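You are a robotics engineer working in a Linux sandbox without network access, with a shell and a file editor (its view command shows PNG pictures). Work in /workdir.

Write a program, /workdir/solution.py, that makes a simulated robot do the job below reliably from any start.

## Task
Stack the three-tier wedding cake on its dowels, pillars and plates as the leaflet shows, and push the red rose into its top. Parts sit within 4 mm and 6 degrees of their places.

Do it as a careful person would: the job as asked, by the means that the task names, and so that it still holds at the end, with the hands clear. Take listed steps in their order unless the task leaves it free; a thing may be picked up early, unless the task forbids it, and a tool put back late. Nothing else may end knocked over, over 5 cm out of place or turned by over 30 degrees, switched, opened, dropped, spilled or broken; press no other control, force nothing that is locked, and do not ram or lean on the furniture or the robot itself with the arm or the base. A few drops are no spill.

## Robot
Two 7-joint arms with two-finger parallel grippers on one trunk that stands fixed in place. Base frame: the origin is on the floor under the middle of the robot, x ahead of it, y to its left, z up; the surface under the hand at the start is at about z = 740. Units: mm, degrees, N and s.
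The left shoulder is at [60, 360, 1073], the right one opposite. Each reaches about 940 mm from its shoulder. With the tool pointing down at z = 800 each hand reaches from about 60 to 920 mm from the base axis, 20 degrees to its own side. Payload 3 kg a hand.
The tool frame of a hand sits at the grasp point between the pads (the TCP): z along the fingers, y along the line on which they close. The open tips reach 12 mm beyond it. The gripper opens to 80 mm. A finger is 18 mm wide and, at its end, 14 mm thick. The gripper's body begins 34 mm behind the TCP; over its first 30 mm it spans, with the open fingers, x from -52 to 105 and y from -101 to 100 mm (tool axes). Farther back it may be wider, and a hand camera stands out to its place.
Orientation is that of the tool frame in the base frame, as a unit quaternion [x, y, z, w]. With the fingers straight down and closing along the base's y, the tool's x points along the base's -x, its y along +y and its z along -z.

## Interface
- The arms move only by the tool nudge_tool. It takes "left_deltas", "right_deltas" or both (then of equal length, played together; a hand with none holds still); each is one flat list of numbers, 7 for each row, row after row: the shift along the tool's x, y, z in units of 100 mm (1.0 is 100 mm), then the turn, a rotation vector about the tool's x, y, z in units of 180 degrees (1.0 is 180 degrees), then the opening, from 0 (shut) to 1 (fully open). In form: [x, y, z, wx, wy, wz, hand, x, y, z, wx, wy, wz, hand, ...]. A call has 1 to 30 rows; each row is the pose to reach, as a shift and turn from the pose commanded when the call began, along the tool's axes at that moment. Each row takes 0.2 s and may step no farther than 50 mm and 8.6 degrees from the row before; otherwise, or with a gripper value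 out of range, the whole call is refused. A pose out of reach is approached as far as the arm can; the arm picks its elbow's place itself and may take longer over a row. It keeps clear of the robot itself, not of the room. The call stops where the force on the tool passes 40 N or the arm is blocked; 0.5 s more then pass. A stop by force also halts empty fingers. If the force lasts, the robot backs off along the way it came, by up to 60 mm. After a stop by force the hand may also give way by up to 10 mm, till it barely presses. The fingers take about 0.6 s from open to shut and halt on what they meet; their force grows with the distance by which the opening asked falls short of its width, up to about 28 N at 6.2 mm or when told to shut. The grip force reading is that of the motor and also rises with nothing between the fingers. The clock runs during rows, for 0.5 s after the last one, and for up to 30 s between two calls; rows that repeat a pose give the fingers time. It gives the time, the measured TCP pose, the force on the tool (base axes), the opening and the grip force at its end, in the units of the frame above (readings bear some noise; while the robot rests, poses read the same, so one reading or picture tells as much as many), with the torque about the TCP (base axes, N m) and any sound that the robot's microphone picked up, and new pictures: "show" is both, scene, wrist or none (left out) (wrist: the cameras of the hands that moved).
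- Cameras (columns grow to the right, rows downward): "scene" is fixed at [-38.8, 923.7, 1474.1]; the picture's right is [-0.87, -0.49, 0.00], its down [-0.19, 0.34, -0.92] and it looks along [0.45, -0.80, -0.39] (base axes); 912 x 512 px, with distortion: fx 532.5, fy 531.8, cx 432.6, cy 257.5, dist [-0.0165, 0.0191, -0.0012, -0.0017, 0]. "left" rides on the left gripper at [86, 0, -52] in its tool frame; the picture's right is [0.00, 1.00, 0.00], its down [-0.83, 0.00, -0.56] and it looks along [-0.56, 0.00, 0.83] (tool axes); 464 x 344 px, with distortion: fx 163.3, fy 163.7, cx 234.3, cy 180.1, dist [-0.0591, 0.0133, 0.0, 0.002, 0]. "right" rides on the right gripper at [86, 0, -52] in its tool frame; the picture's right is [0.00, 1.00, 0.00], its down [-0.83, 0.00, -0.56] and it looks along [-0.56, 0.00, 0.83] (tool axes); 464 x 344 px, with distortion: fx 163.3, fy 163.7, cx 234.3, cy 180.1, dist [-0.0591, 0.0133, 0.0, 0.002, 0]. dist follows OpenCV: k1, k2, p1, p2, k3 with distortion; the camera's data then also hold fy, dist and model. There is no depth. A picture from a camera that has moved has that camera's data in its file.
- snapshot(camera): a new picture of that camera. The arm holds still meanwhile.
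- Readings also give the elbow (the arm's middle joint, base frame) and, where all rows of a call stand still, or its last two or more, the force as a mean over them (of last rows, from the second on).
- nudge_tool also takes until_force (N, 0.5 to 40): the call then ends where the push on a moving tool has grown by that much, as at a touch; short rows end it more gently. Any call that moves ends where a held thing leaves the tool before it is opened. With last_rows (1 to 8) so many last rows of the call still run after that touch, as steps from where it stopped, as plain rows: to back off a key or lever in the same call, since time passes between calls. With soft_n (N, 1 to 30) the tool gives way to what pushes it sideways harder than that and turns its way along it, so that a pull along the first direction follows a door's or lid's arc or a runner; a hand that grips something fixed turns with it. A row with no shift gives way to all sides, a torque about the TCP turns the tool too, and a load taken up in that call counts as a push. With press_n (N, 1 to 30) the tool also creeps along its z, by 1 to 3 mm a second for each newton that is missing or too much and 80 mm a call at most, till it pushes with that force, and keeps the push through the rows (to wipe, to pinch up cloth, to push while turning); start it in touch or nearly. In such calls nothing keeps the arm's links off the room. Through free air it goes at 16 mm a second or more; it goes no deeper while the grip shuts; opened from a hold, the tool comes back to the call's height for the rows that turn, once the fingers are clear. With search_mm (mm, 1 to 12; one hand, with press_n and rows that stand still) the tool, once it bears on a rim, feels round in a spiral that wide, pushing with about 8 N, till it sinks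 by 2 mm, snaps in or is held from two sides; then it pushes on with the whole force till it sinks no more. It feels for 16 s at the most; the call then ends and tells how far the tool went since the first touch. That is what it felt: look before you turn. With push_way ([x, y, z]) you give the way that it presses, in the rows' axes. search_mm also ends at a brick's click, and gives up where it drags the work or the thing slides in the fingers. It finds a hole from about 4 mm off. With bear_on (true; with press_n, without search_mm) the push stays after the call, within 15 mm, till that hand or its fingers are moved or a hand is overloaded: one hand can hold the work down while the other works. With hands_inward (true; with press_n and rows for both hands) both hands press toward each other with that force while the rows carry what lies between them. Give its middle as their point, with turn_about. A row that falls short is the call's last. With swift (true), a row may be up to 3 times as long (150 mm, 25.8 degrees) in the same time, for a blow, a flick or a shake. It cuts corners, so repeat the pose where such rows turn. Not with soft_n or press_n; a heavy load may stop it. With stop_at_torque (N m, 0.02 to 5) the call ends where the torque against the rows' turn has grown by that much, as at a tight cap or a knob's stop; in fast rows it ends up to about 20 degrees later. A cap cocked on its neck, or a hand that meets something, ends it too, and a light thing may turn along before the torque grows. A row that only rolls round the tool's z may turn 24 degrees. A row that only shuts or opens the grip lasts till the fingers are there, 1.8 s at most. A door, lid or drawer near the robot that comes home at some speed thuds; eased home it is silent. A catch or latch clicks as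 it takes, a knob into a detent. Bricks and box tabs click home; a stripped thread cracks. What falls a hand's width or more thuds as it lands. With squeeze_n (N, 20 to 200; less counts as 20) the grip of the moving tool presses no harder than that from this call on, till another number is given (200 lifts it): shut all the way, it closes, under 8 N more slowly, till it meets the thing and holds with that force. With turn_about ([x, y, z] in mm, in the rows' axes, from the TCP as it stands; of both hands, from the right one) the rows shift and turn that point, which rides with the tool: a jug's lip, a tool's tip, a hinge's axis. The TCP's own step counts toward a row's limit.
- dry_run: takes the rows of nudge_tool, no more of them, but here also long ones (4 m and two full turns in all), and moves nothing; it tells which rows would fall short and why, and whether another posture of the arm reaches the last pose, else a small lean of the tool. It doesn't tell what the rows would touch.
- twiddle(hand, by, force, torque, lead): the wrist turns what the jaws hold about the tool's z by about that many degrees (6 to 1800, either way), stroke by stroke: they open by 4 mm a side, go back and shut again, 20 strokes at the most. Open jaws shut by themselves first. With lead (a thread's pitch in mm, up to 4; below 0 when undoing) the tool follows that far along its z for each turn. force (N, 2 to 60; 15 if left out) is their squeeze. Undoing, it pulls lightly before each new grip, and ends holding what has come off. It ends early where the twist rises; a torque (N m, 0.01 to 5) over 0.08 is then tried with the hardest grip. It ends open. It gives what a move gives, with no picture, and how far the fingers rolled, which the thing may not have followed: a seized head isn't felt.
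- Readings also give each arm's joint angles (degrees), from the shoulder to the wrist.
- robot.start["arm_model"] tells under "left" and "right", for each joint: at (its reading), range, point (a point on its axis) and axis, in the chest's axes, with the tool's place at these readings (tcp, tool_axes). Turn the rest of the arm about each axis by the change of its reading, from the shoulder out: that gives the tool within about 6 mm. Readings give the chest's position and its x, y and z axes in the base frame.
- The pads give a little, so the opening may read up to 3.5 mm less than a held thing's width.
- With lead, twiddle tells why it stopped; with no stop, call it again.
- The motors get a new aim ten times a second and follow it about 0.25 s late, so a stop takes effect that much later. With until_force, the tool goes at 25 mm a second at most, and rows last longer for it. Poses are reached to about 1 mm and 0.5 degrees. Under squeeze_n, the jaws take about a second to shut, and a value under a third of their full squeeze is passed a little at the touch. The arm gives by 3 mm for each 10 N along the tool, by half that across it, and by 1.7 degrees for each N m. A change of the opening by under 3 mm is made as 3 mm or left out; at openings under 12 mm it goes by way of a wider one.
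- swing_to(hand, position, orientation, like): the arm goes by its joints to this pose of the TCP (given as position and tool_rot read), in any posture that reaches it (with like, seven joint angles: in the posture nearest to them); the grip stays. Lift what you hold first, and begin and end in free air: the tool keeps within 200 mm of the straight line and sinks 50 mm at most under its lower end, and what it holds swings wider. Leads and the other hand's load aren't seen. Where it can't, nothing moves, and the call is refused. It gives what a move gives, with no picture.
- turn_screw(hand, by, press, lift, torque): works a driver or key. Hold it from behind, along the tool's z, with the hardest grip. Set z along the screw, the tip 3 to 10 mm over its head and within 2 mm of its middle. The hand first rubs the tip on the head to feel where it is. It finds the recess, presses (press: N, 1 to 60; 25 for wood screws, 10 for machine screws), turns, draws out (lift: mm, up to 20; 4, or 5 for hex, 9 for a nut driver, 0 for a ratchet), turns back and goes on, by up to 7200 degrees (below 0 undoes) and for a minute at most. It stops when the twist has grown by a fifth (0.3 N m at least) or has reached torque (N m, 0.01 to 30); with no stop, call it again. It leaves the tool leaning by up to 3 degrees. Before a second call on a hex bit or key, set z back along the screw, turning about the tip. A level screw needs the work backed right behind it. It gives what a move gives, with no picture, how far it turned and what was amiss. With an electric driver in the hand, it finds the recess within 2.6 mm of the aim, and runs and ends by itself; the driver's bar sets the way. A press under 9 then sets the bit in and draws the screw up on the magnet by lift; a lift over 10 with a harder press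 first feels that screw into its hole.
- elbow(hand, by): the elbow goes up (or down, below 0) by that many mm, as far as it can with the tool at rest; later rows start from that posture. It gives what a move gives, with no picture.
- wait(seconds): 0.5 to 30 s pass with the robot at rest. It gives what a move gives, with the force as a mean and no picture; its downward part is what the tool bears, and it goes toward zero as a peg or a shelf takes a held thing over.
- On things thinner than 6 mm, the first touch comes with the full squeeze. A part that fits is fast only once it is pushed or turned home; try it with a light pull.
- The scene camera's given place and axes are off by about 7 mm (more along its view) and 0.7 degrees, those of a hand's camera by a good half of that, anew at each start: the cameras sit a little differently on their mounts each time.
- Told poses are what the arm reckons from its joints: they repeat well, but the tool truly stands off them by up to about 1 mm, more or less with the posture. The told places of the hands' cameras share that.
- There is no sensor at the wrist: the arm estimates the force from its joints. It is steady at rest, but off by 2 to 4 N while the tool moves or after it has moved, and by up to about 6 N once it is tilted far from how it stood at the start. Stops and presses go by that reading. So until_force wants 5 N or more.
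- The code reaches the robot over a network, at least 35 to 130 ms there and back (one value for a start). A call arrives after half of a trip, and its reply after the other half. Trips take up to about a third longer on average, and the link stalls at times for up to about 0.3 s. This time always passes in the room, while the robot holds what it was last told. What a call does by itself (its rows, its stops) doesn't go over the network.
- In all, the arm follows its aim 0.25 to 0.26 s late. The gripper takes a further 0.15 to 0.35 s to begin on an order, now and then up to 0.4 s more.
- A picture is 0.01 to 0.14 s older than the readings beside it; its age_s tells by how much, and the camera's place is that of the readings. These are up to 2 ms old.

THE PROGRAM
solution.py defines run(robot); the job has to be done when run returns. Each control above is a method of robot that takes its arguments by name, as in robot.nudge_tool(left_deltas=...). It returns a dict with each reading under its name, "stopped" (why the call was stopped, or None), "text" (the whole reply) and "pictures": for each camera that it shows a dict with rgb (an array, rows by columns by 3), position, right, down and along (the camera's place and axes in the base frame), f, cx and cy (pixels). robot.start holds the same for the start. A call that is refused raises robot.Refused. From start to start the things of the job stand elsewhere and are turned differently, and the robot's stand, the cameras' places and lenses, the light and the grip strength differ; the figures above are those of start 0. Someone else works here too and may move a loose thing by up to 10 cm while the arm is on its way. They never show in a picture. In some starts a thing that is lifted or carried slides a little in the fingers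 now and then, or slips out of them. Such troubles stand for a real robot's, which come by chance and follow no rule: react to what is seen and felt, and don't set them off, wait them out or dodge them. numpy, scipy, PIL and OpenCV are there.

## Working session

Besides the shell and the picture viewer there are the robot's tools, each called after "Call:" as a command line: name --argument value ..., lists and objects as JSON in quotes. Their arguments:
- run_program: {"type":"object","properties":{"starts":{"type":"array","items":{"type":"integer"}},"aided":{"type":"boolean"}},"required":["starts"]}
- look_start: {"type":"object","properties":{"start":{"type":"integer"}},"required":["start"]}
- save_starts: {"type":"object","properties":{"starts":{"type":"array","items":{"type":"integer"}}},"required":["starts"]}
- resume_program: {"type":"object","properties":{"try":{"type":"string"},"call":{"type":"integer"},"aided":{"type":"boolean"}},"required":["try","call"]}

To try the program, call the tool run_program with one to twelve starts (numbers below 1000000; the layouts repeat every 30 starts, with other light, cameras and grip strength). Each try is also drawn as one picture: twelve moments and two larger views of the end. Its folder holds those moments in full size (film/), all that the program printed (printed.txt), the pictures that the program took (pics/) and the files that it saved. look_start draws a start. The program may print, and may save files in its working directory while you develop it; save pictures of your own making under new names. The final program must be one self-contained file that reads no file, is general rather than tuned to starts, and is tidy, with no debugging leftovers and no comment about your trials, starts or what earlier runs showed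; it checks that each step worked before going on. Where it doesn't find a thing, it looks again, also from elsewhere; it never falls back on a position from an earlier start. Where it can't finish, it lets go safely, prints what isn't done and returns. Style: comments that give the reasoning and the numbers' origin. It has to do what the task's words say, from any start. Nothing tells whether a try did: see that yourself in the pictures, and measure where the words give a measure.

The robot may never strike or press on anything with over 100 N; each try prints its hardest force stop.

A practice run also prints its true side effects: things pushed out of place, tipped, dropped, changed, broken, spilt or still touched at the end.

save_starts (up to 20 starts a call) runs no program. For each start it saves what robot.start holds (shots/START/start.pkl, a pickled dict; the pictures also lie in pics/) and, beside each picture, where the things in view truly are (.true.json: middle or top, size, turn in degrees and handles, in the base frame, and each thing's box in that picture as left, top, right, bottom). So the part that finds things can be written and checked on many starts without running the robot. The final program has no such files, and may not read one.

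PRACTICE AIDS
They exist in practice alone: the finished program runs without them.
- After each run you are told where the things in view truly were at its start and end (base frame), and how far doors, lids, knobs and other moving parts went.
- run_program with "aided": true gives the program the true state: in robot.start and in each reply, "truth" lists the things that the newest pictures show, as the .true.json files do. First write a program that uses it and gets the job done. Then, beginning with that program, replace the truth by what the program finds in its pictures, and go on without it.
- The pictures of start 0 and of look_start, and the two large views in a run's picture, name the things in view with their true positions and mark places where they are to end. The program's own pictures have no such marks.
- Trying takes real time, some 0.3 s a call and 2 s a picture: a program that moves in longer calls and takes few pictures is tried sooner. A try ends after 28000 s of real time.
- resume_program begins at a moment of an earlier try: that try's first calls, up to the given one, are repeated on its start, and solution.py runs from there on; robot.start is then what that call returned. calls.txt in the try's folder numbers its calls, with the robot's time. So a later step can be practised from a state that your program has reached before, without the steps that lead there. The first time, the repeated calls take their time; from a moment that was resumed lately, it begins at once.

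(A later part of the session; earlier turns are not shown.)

View /workdir/runs/003_start0/film.png

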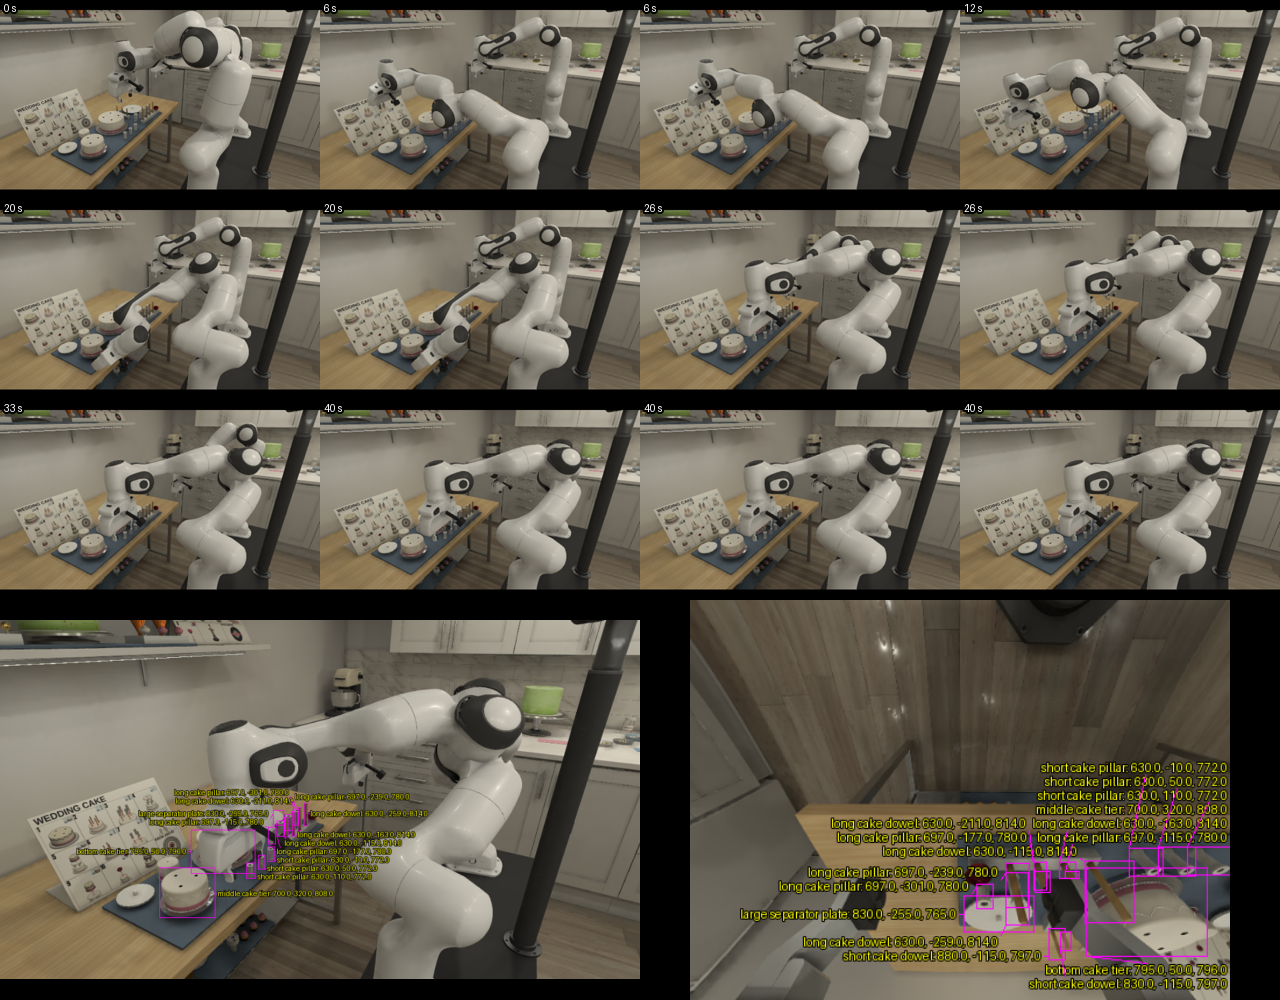

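```bash
cd /workdir; cat > mont.py <<'E'
import sys,cv2,pickle,numpy as np
def load(f):
    if f.endswith('.pkl'): return pickle.load(open(f,'rb'))['cam']['rgb'][:,:,::-1].copy()
    return cv2.imread(f)
def mont(files,out,k=2,cols=2,flip=True):
    ims=[]
    for f in files:
        im=load(f)
        if flip and im.shape[1]==464: im=im[::-1,::-1]
        im=cv2.resize(im,(int(464*k),int(344*k)),interpolation=cv2.INTER_CUBIC)
        cv2.putText(im,f.split('/')[-1],(5,20),0,.6,(0,255,255),2);ims.append(im)
    while len(ims)%cols: ims.append(ims[0]*0)
    cv2.imwrite(out,np.vstack([np.hstack(ims[i:i+cols]) for i in range(0,len(ims),cols)]))
if __name__=='__main__':
    mont(sys.argv[4:],sys.argv[1],float(sys.argv[2]),int(sys.argv[3]))
E
D=runs/003_start0; python3 mont.py v/a.png 2 2 $D/l10.pkl $D/l20.pkl $D/l21.pkl $D/l3.pkl;  python3 mont.py v/b.png 2 2 $D/r0.pkl $D/r1.pkl $D/r2.pkl $D/r3.pkl
```

```text
(no output)
```

View /workdir/v/a.png

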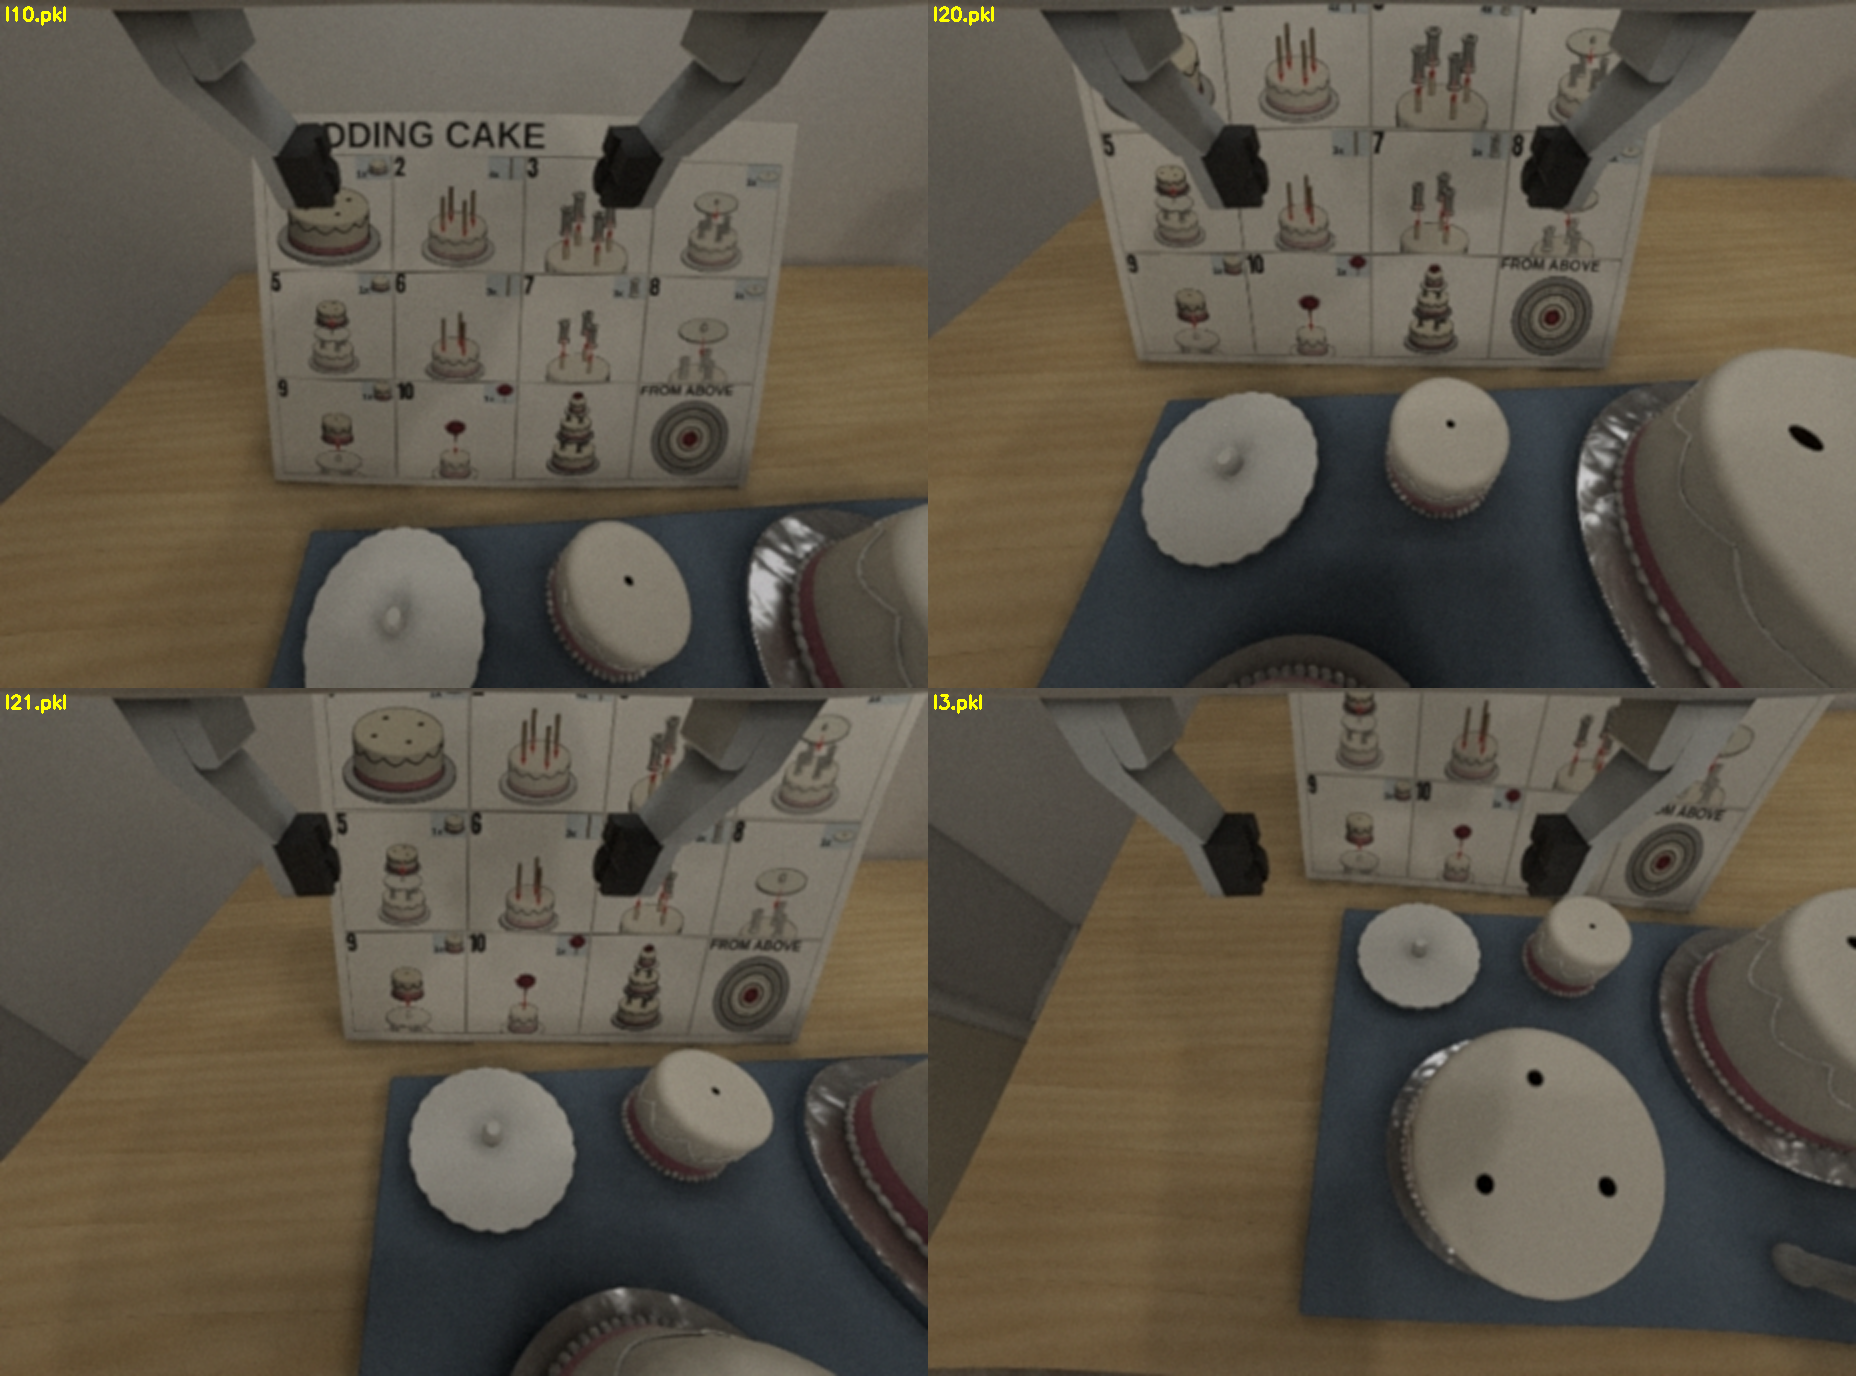

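View /workdir/v/b.png

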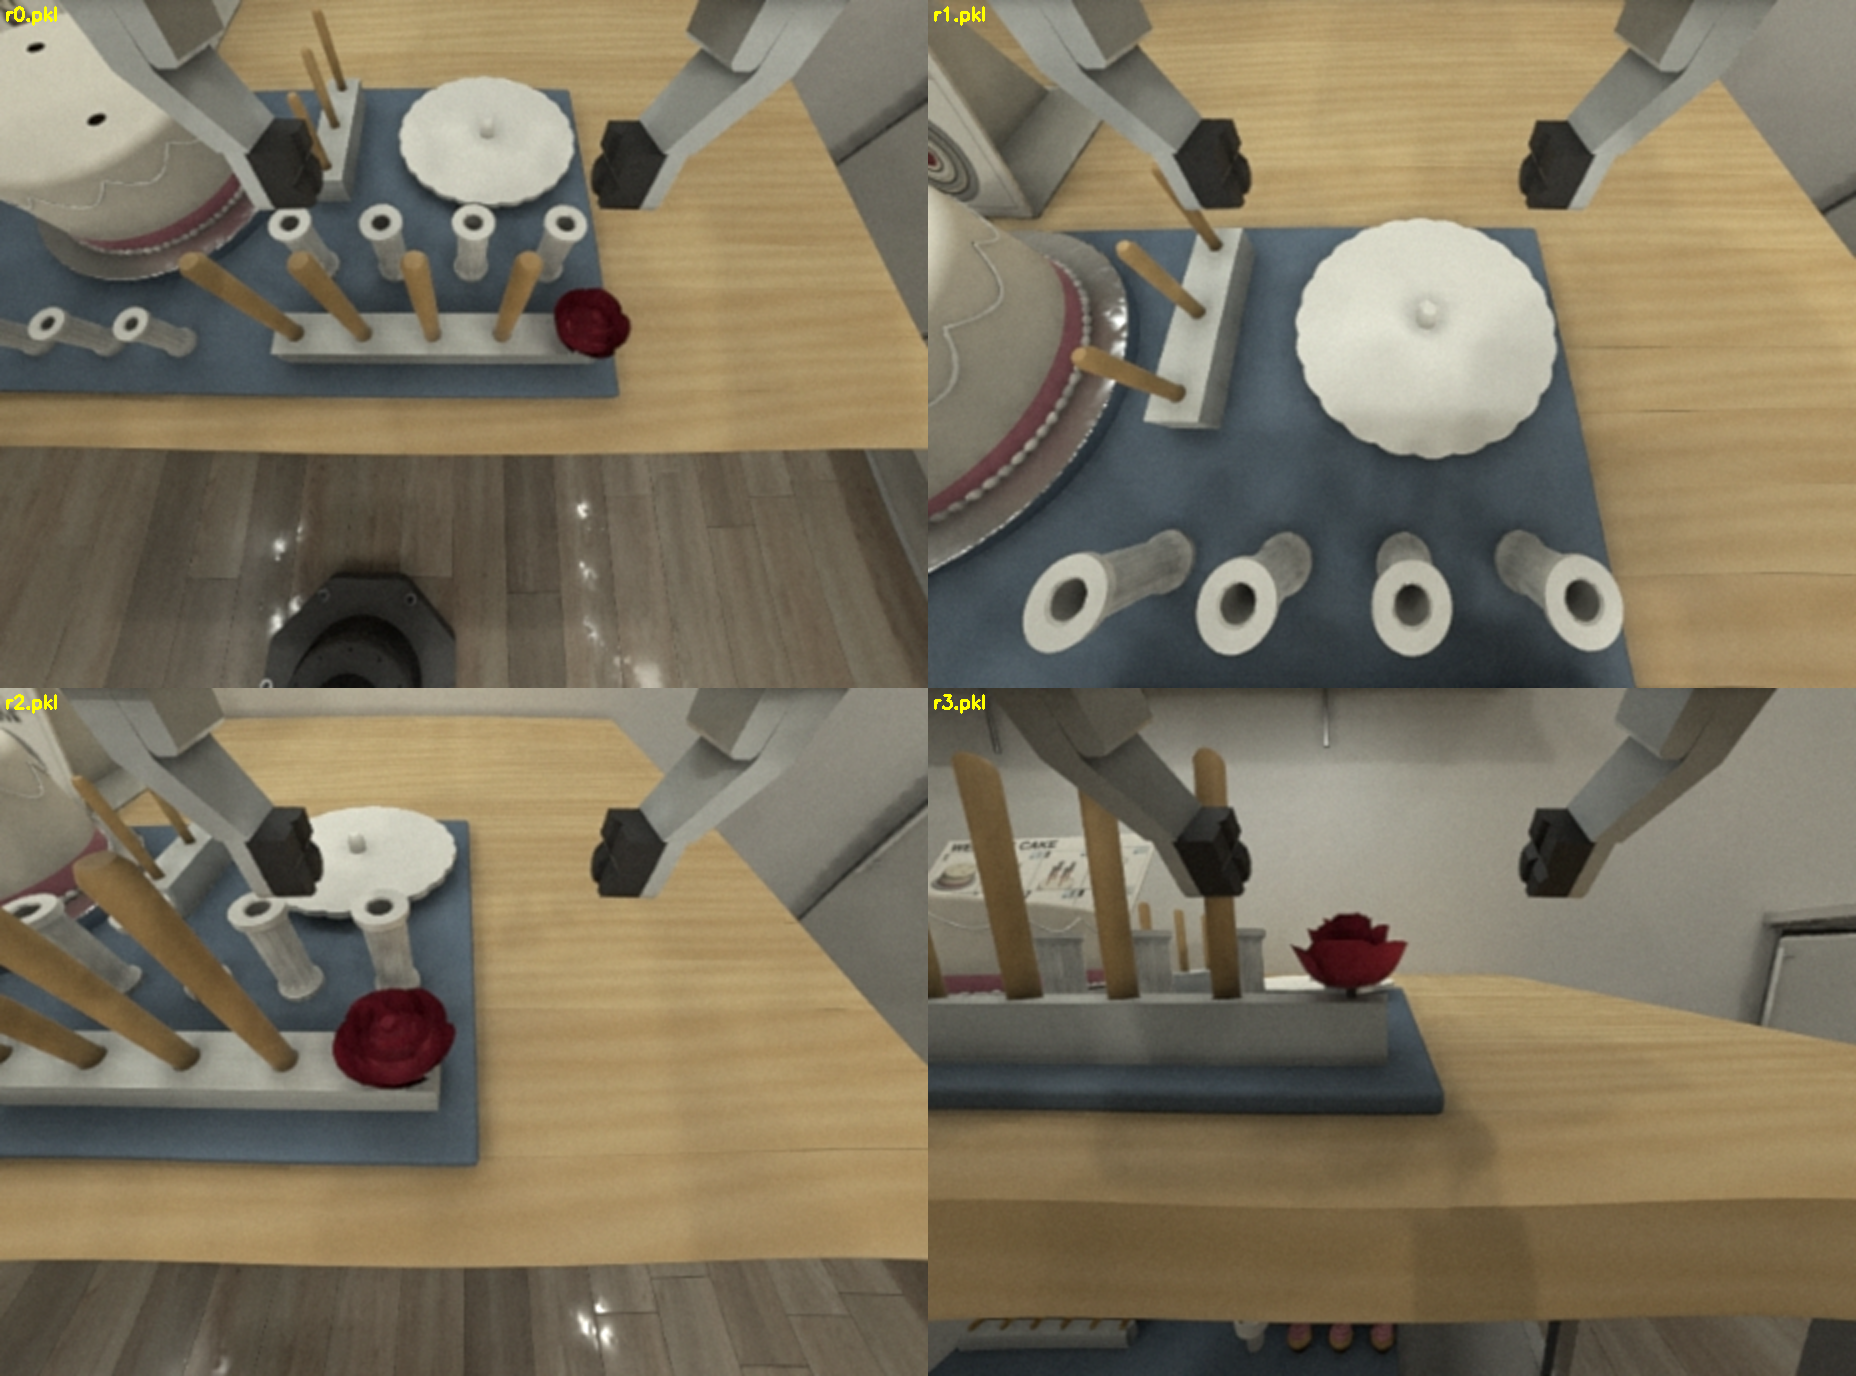

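```bash
cd /workdir; D=runs/003_start0; python3 mont.py v/a.png 2 2 $D/l5.pkl $D/l6.pkl; python3 -c "
import mont,cv2,numpy as np
im=mont.load('$D/l21.pkl')[::-1,::-1]
a=cv2.resize(im[0:180,150:460],None,fx=5,fy=5,interpolation=cv2.INTER_LANCZOS4)
a=cv2.convertScaleAbs(a,alpha=1.7)
cv2.imwrite('v/b.png',a)
"
```

```text
(no output)
```

View /workdir/v/a.png

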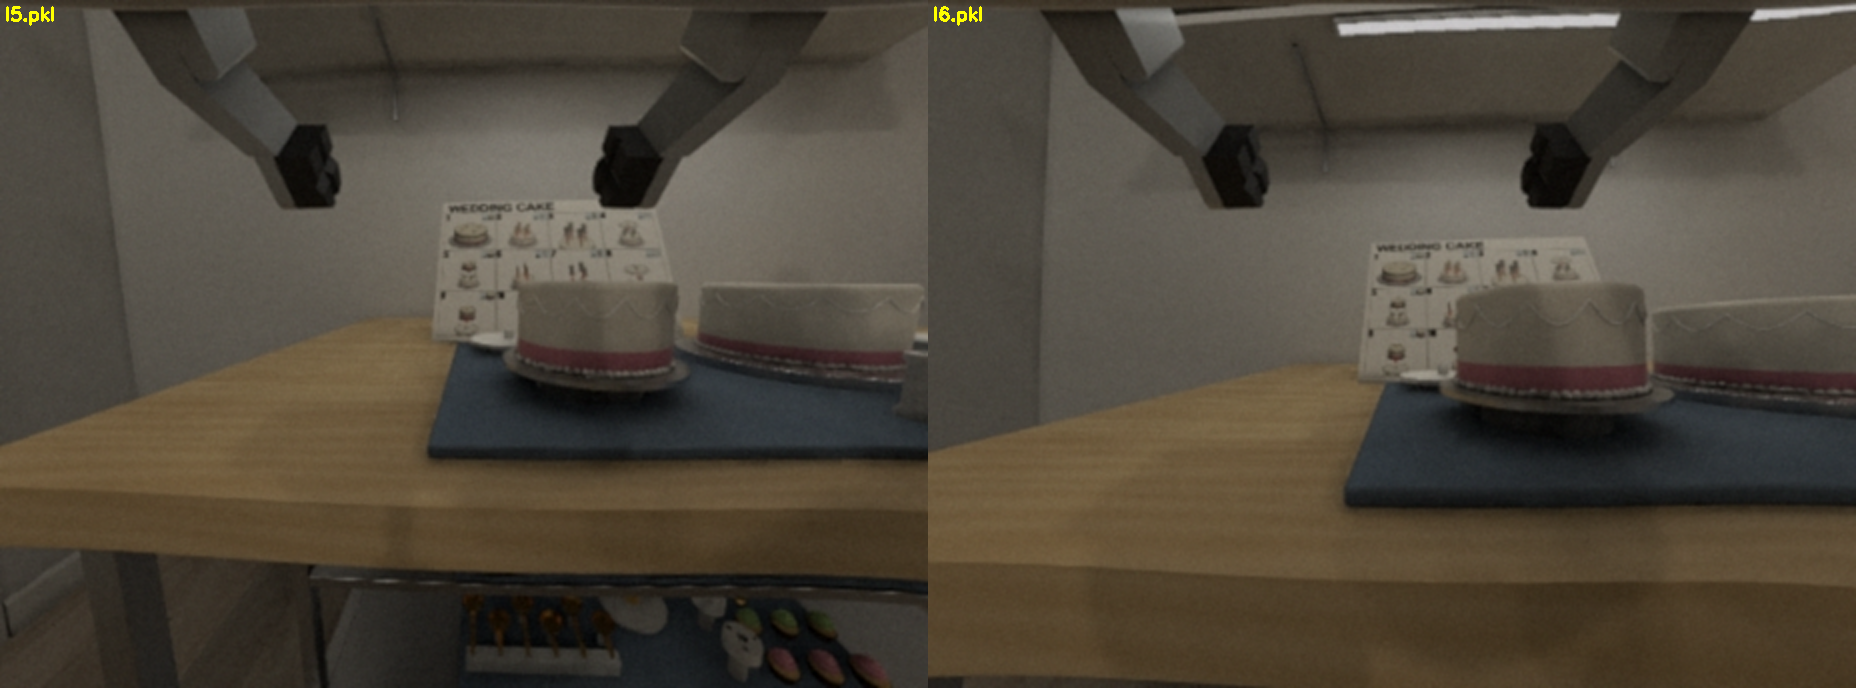

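View /workdir/v/b.png

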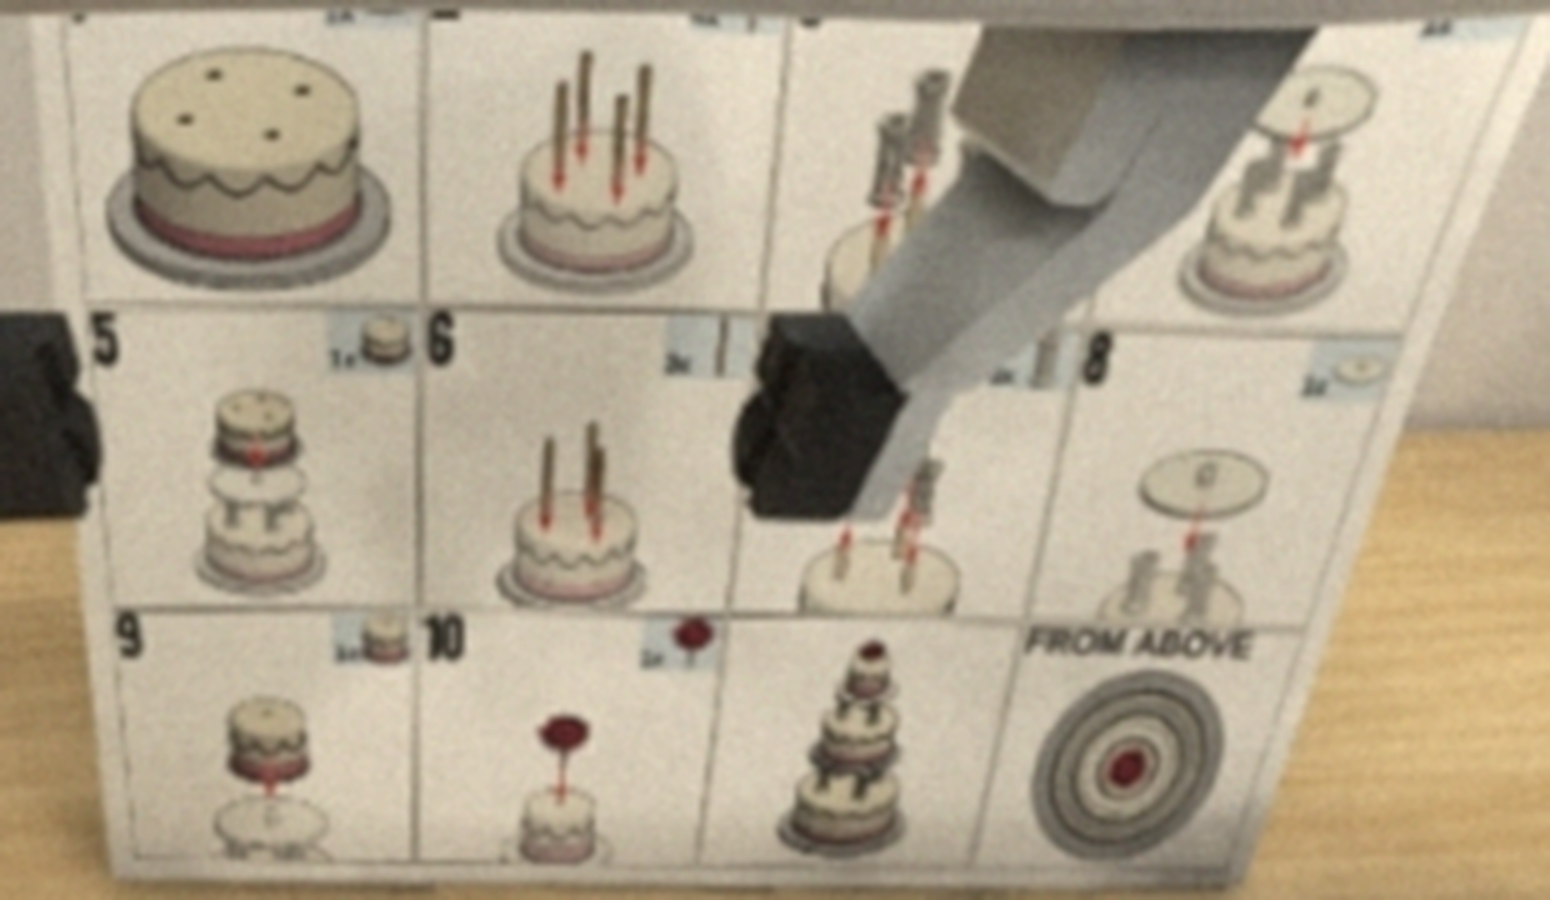

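```bash
cd /workdir; cat > lib0.py <<'E'
import numpy as np, pickle
from scipy.spatial.transform import Rotation as Rot
np.set_printoptions(suppress=True,precision=2,linewidth=200)
DOWN=np.diag([-1.,1.,-1.])
def rz(a): return Rot.from_euler('z',a,degrees=True).as_matrix()
def tool(yaw=0,pitch=0,roll=0):
    return rz(yaw)@Rot.from_euler('y',-pitch,degrees=True).as_matrix()@DOWN@rz(roll)
def rod(a,t):
    K=np.array([[0,-a[2],a[1]],[a[2],0,-a[0]],[-a[1],a[0],0]]);return np.eye(3)+np.sin(t)*K+(1-np.cos(t))*K@K
class Kin:
    def __init__(s,start,side):
        m=start['arm_model'][side];C=np.array(start['chest axes']).T;c=np.array(start['chest position'])
        s.at=np.array(m['at']);s.lim=np.array(m['range']);s.pt=np.array(m['point'])@C.T+c;s.ax=np.array(m['axis'])@C.T
        s.ax/=np.linalg.norm(s.ax,axis=1)[:,None];s.tcp=C@m['tcp']+c;s.R=C@np.array(m['tool_axes']).T
    def fk(s,q):
        R=np.eye(3);t=np.zeros(3);P=[];A=[]
        for i in range(7):
            P.append(R@s.pt[i]+t);A.append(R@s.ax[i])
            r=rod(s.ax[i],np.radians(q[i]-s.at[i]));t=t+R@(s.pt[i]-r@s.pt[i]);R=R@r
        return R@s.tcp+t,R@s.R,np.array(P),np.array(A)
    def ik(s,p,R,q0,it=60):
        q=np.array(q0,float)
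        for _ in range(it):
            t,r,P,A=s.fk(q);e=np.r_[(p-t)/300,Rot.from_matrix(R@r.T).as_rotvec()]
            J=np.c_[np.cross(A,t-P)/300,A].T
            Ji=J.T@np.linalg.inv(J@J.T+1e-3*np.eye(6));z=np.zeros(7);z[2]=-np.radians(q[2])*.5
            d=np.degrees(Ji@e+(np.eye(7)-Ji@J)@z);d*=min(1,20/max(1e-9,abs(d).max()))
            q=np.clip(q+d,s.lim[:,0],s.lim[:,1]);q[3]=max(q[3],28)
            if abs(d).max()<.05:break
        t,r,P,A=s.fk(q)
        return q,np.linalg.norm(p-t)+3*np.degrees(Rot.from_matrix(R@r.T).magnitude()),np.linalg.norm(P[4]-P[0])
class Arm:
    def __init__(s,robot,side):
        s.r=robot;s.side=side;s.read(robot.start);s.sync();s.open=min(1,s.gap/80) if s.gf<3 else 0
    def sync(s): s.cp=s.p.copy();s.cR=s.R.copy()
    def read(s,o):
        k=s.side+'_';s.o=o
        s.p=np.array(o[k+'position'],float);s.R=Rot.from_quat(o[k+'tool_rot']).as_matrix();s.gap=o[k+'finger_gap'];s.F=np.array(o.get(k+'mean force',o[k+'contact_force']));s.q=o[k+'joint angles'];s.M=np.array(o[k+'moment']);s.gf=o[k+'grasp_force']
    def say(s,p,R,o):
        print(s.side[0],'t',o['clock'],'to',np.round(p,1),'err',s.p-p,'a %.1f'%np.degrees(Rot.from_matrix(R.T@s.R).magnitude()),'F',s.F,'M',s.M,'gap',s.gap,s.gf,'q',np.round(s.q).astype(int),'STOP '+str(o['stopped']) if o['stopped'] else '',*[l for l in o['text'].split('\n') if not l.startswith(('left_','right_','clock','chest','left joints','right joints'))])
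    def rows(s,w):
        rows=[]
        for a,b in w: rows+=list(s.cR.T@(a-s.cp)/100)+list(Rot.from_matrix(s.cR.T@b).as_rotvec()/np.pi)+[s.open]
        return [float(x) for x in rows]
    def path(s,p,R,step,astep,n=None):
        p0,R0=s.cp.copy(),s.cR.copy()
        rv=Rot.from_matrix(R0.T@R).as_rotvec()
        n=n or max(1,int(np.ceil(max(np.linalg.norm(p-p0)/step,np.degrees(np.linalg.norm(rv))/astep))))
        return [(p0+(p-p0)*i/n,R0@Rot.from_rotvec(rv*i/n).as_matrix()) for i in range(1,n+1)]
    def move(s,p=None,R=None,open=None,step=40,astep=7,hold=2,show=None,**kw):
        p=s.cp if p is None else np.array(p,float);R=s.cR if R is None else R
        if open is not None: s.open=open
        W=s.path(p,R,step,astep);W+=[W[-1]]*hold
        while W:
            w,W=W[:30],W[30:];k=dict(kw)
            if show and not W:k['show']=show
            o=s.r.nudge_tool(**{s.side+'_deltas':s.rows(w)},**k);s.read(o)
            s.cp,s.cR=w[-1][0].copy(),w[-1][1].copy()
            if o['stopped'] or np.linalg.norm(s.p-s.cp)>12 or 'press_n' in kw:
                s.sync();break
        s.say(p,R,o)
        return o
    def by(s,d,**kw): return s.move(s.cp+np.array(d,float),**kw)
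    def roll(s,a):
        for i in range(2): s.move(R=s.cR@rz(a/2),hold=0)
    def campose(s,c,R):
        return np.array(c,float)-R@np.array([86,0,-52.])
    def look(s,c,R,name):
        o=s.move(s.campose(c,R),R,hold=3,show='wrist')
        save(name,o,s.side)
    def snap(s,name,cam=None):
        o=s.r.snapshot(camera=cam or s.side);save(name,o,cam or s.side)
def save(name,o,side):
    pickle.dump(dict(cam=o['pictures'][side],o={k:v for k,v in o.items() if k!='pictures'}),open(name+'.pkl','wb'))
E
cat > chk.py <<'E'
from lib0 import *
st=pickle.load(open('/workdir/shots/0/start.pkl','rb'))
K={s:Kin(st,s) for s in('left','right')}
def chk(side,p,R,cam=False,q7=None):
    p=np.array(p,float)
    if cam:p=p-R@[86,0,-52.]
    best=None
    for q7 in ([0,-170] if q7 is None else [q7]):
        q,e,d=K[side].ik(p,R,[0,30,0,90,0,50,q7])
        if best is None or e<best[1]-.5:best=(q,e,d)
    print(side,p.round(),best[0].round(),'err %.1f reach %.0f'%best[1:])
E
cat > ex1.py <<'E'
VL=[([640,60,1020],tool(-20,-10,0)),([700,120,980],tool(-20,0,60)),([700,200,990],tool(-10,-10,-60)),([640,300,980],tool(0,-10,0)),([740,300,980],tool(0,10,90)),
    ([720,320,1010],tool(0,20,170)),([800,50,1020],tool(-20,30,180)),([870,220,950],tool(-10,34,180)),([870,350,900],tool(0,34,180)),([900,350,880],tool(0,25,180))]
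def run(robot):
    L=Arm(robot,'left');Rr=Arm(robot,'right')
    for i,(c,R) in enumerate(VL): L.look(c,R,f'l{i}')
    L.move([750,400,1000],tool(0,20,180));L.roll(-180)
    L.move([820,500,950],tool(-70,20))
    L.look([830,520,790],tool(-75,30),'m0')
    L.look([760,530,775],tool(-90,30),'m1')
    L.look([700,520,775],tool(-90,30),'m2')
    L.move([600,450,1000],tool(0,0))
    for i,(c,R) in enumerate([([640,-180,1000],tool(15,-10,0)),([700,-30,1000],tool(25,20,0)),([740,-60,1000],tool(25,20,-80)),([780,30,1020],tool(28,34,-180)),([830,-130,980],tool(15,34,-180)),([830,-255,900],tool(8,34,-180)),([690,-240,1000],tool(8,25,-180)),([650,-330,930],tool(0,25,-180))]):
        Rr.look(c,R,f'r{i}')
    Rr.move([700,-400,1000],tool(0,10,-180));Rr.roll(180)
    Rr.move([780,-420,950],tool(70,20))
    Rr.look([800,-470,775],tool(75,30),'s0')
    Rr.look([630,-490,785],tool(90,30),'s1')
    Rr.by([0,0,150])
E
python3 -c "
from chk import *
exec(open('ex1.py').read())
for c,R in VL+[([830,520,790],tool(-75,30)),([760,530,775],tool(-90,30)),([700,520,775],tool(-90,30))]: chk('left',c,R,True)
for c,R in [([640,-180,1000],tool(15,-10,0)),([700,-30,1000],tool(25,20,0)),([740,-60,1000],tool(25,20,-80)),([780,30,1020],tool(28,34,-180)),([830,-130,980],tool(15,34,-180)),([830,-255,900],tool(8,34,-180)),([690,-240,1000],tool(8,25,-180)),([650,-330,930],tool(0,25,-180)),([800,-470,775],tool(75,30)),([630,-490,785],tool(90,30))]: chk('right',c,R,True)
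"
```

```text
left [711.  34. 954.] [26. 47.  0. 63.  1. 80.  6.] err 0.0 reach 684
left [715.  35. 928.] [ 26.  41.   0.  79.  -0.  60. -54.] err 0.0 reach 646
left [746. 268. 931.] [ 8. 40. -0. 79. -0. 71. 58.] err 0.0 reach 646
left [716. 300. 914.] [ 5. 34.  0. 91.  1. 65.  5.] err 0.0 reach 610
left [749. 214. 929.] [ 12.  31.   0.  99.  -3.  40. -75.] err 0.0 reach 584
left [658. 305. 932.] [   5.   14.    0.  130.   -6.   16. -159.] err 0.0 reach 448
left [754.  67. 932.] [  22.   35.    0.  101.   -6.   14. -172.] err 0.0 reach 574
left [828. 227. 859.] [   9.   47.    1.   95.   -2.    5. -179.] err 0.0 reach 598
left [828. 350. 809.] [  -5.   52.    3.   94.  -27.    1. -157.] err 0.0 reach 601
left [844. 350. 797.] [  -0.   55.    1.   85.   -3.   15. -177.] err 0.0 reach 630
left [856. 423. 788.] [ -10.   72.    0.   47.   34.   63. -102.] err 0.0 reach 708
left [760. 430. 773.] [ -12.   55.    0.   79.   35.   58. -124.] err 0.0 reach 647
left [700. 420. 773.] [ -11.   46.    0.   97.   39.   51. -130.] err 0.0 reach 591
right [ 713. -160.  934.] [17. 38.  0. 82.  0. 70.  2.] err 0.0 reach 637
right [789.  12. 981.] [27. 45.  0. 70. -1. 45.  3.] err 0.0 reach 669
right [733.  30. 956.] [ 30.  38.   0.  86.  -3.  36. -72.] err 0.0 reach 627
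right [743.  10. 929.] [  28.   38.    0.   97.   -2.   10. -178.] err 0.0 reach 588
right [ 789. -141.  889.] [  16.   41.    0.  101.   -8.    5. -171.] err 0.0 reach 577
right [ 788. -261.  809.] [   7.   47.    0.  104.   -5.   -5. -176.] err 0.0 reach 565
right [ 635. -248.  917.] [  10.   14.   -0.  136.   -9.    5. -169.] err 0.0 reach 419
right [ 594. -330.  847.] [   9.   20.   -3.  144.   12.   -9. -185.] err 0.0 reach 377
right [ 826. -373.  773.] [  -6.   63.    0.   67.   38.   52. -106.] err 0.0 reach 675
right [ 630. -390.  783.] [  -9.   35.    0.  115.   44.   45. -135.] err 0.0 reach 520
```

```bash
cd /workdir; sed -i 's/(\[870,350,900\],tool(0,34,180)),(\[900,350,880\],tool(0,25,180))/([890,350,930],tool(0,25,180))/; s/\[830,520,790\]/[820,535,790]/; s/\[650,-330,930\]/[650,-335,950]/' ex1.py; cat lib0.py ex1.py > solution.py
```

```text
(no output)
```

Call:
run_program --starts '[3]' --aided true

```text
start 3: the program ran to its end; ended at 87 s after 32 calls; force stops 0; side effects: none; picture: runs/004_start3/film.png
truly, at the start (base frame, mm): bottom cake tier middle [795.0, 50.0, 796.0], turned -90.0 degrees; long cake dowel middle [630.0, -115.0, 814.0], turned -90.0 degrees; long cake pillar middle [697.0, -115.0, 780.0], turned -90.0 degrees; long cake dowel middle [630.0, -163.0, 814.0], turned -90.0 degrees; long cake pillar middle [697.0, -177.0, 780.0], turned -90.0 degrees; long cake dowel middle [630.0, -211.0, 814.0], turned -90.0 degrees; long cake pillar middle [697.0, -239.0, 780.0], turned -90.0 degrees; long cake dowel middle [630.0, -259.0, 814.0], turned -90.0 degrees; long cake pillar middle [697.0, -301.0, 780.0], turned -90.0 degrees; large separator plate middle [830.0, -255.0, 765.0], turned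 -90.0 degrees; middle cake tier middle [700.0, 320.0, 808.0], turned -90.0 degrees; short cake dowel middle [780.0, -115.0, 797.0], turned -90.0 degrees; short cake pillar middle [630.0, 110.0, 772.0], turned -90.0 degrees; short cake dowel middle [830.0, -115.0, 797.0], turned -90.0 degrees; short cake pillar middle [630.0, 50.0, 772.0], turned -90.0 degrees; short cake dowel middle [880.0, -115.0, 797.0], turned -90.0 degrees
truly, at the end (base frame, mm): bottom cake tier middle [795.0, 50.0, 796.0], turned -90.0 degrees; long cake dowel middle [630.0, -115.0, 814.0], turned -90.0 degrees; long cake pillar middle [697.0, -115.0, 780.0], turned -90.0 degrees; long cake dowel middle [630.0, -163.0, 814.0], turned -90.0 degrees; long cake pillar middle [697.0, -177.0, 780.0], turned -90.0 degrees; long cake dowel middle [630.0, -211.0, 814.0], turned -90.0 degrees; long cake pillar middle [697.0, -239.0, 780.0], turned -90.0 degrees; long cake dowel middle [630.0, -259.0, 814.0], turned -90.0 degrees; long cake pillar middle [697.0, -301.0, 780.0], turned -90.0 degrees; large separator plate middle [830.0, -255.0, 765.0], turned -90.0 degrees; middle cake tier middle [700.0, 320.0, 808.0], turned -90.0 degrees; short cake dowel middle [780.0, -115.0, 797.0], turned -90.0 degrees; short cake pillar middle [630.0, 110.0, 772.0], turned -90.0 degrees; short cake dowel middle [830.0, -115.0, 797.0], turned -90.0 degrees; short cake pillar middle [630.0, 50.0, 772.0], turned -90.0 degrees; short cake dowel middle [880.0, -115.0, 797.0], turned -90.0 degrees
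1 0.0 q [ -43   54   36   99    0   43 -108] 
l t 48.2 to [ 600.  450. 1000.] err [-0.2  0.5  0.7] a 0.2 F [ 1.54 -1.08  0.21] M [ 0.3   0.2  -0.08] gap 80.1 0.0 q [-28   5  19 124  -2  52  -8] 
r t 51.0 to [ 713.1 -160.4  933.9] err [ 0.21 -0.08 -0.26] a 0.4 F [0.01 0.16 1.04] M [-0.11  0.11  0.  ] gap 80.1 0.1 q [10 38  9 83 -5 70  5] 
r t 53.2 to [789.4  11.7 980.5] err [ 0.24  0.43 -0.15] a 0.2 F [ 0.06 -0.24  0.61] M [ 0.28 -0.15  0.09] gap 80.1 0.1 q [ 20  46  11  70 -11  45   8] 
r t 56.8 to [733.   30.2 956.2] err [0.36 0.29 0.36] a 0.3 F [ 0.58 -0.42  0.93] M [ 0.08  0.2  -0.1 ] gap 80.1 0.0 q [ 12  41  24  84 -26  39 -59] 
r t 61.0 to [742.7  10.2 928.8] err [ 0.58  0.32 -0.1 ] a 0.2 F [ 0.55 -0.62  0.45] M [0.29 0.17 0.1 ] gap 80.1 0.1 q [  -1   45   33   93  -55   20 -143] 
r t 63.1 to [ 789.2 -140.9  888.8] err [-0.12 -0.37  0.4 ] a 0.2 F [-0.29 -0.35  0.6 ] M [ 0.03 -0.01 -0.16] gap 80.1 0.1 q [  -8   45   25   96  -58   14 -137] 
r t 65.1 to [ 788.2 -260.9  808.8] err [-0.09 -0.32  0.3 ] a 0.3 F [ 1.35 -2.74  0.91] M [ 0.52  0.27 -0.02] gap 80.1 0.1 q [  -9   50   12   96  -65    2 -128] 
r t 67.3 to [ 634.6 -247.8  916.5] err [0.62 0.29 0.17] a 0.3 F [-1.53 -1.04 -0.21] M [ 0.16 -0.1   0.16] gap 80.1 0.1 q [ -27   18   33  133  -47   10 -140] 
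r t 69.1 to [ 594.  -335.   866.5] err [-0.23 -0.4   0.47] a 0.2 F [-0.75 -0.46  1.13] M [ 0.03  0.2  -0.08] gap 80.1 0.0 q [ -20   18   13  138  -68    0 -120] 
r t 71.1 to [ 700. -400. 1000.] err [-0.3  0.1  0.2] a 0.2 F [-0.09 -1.1   0.48] M [-0.03  0.19 -0.08] gap 80.1 0.1 q [ -47   22   46  112  -21   45 -170] 
r t 74.3 to [ 700. -400. 1000.] err [-0.2  0.1 -0.1] a 0.4 F [-0.2 -2.   1.3] M [0.32 0.24 0.02] gap 80.1 0.0 q [-35  18  34 112 -13  43 -85] 
r t 77.5 to [ 700. -400. 1000.] err [ 0.6 -0.1 -0.2] a 0.5 F [ 0.9 -0.5  0.5] M [0.15 0.34 0.08] gap 80.1 0.1 q [-22  16  19 112  -7  43   1] 
r t 80.7 to [ 780. -420.  950.] err [ 0.1 -0.5  0.4] a 0.2 F [0.32 0.21 0.13] M [0.27 0.03 0.17] gap 80.1 0.1 q [-37  42  36  87  -4  54 -76] 
r t 82.8 to [ 826.  -372.9  773. ] err [-0.11 -0.05 -0.17] a 0.1 F [ 0.62  1.21 -0.11] M [0.08 0.08 0.1 ] gap 80.1 0.0 q [-30  69  36  69  -4  46 -87] 
r t 85.0 to [ 630.  -389.5  783. ] err [-0.5   0.42  0.13] a 0.2 F [ 0.51  1.95 -1.42] M [0.16 0.11 0.01] gap 80.1 0.0 q [ -54   48   44  118   -4   35 -104] 
r t 86.8 to [ 630.  -389.5  933. ] err [-0.3   0.62 -0.17] a 0.2 F [-0.92  1.78  1.5 ] M [-0.19 -0.1  -0.15] gap 80.1 0.1 q [ -66   32   59  119    3   49 -102]
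```

```bash
cd /workdir; D=runs/004_start3; cat > mont.py <<'E'
import sys,cv2,pickle,numpy as np
def load(f):
    if f.endswith('.pkl'): return pickle.load(open(f,'rb'))['cam']['rgb'][:,:,::-1].copy()
    return cv2.imread(f)
def mont(files,out,k=2,cols=2,flip=True,gam=.75):
    ims=[]
    for f in files:
        f,*crop=f.split(':')
        im=load(f)
        if flip and im.shape[1]==464: im=im[::-1,::-1]
        if crop:
            x,y,w=map(int,crop[0].split(','));im=im[y:y+int(w*344/464),x:x+w]
        im=cv2.resize(im,(int(464*k),int(344*k)),interpolation=cv2.INTER_CUBIC)
        im=(255*(im/255.)**gam).astype(np.uint8)
        cv2.putText(im,f.split('/')[-1],(5,20),0,.6,(0,255,255),2);ims.append(im)
    while len(ims)%cols: ims.append(ims[0]*0)
    cv2.imwrite(out,np.vstack([np.hstack(ims[i:i+cols]) for i in range(0,len(ims),cols)]))
if __name__=='__main__':
    mont(sys.argv[4:],sys.argv[1],float(sys.argv[2]),int(sys.argv[3]))
E
python3 mont.py v/a.png 2 2 $D/m0.pkl $D/m2.pkl $D/s0.pkl $D/s1.pkl;  python3 mont.py v/b.png 1 4 $D/l?.pkl $D/r[1-7].pkl
```

```text
(no output)
```

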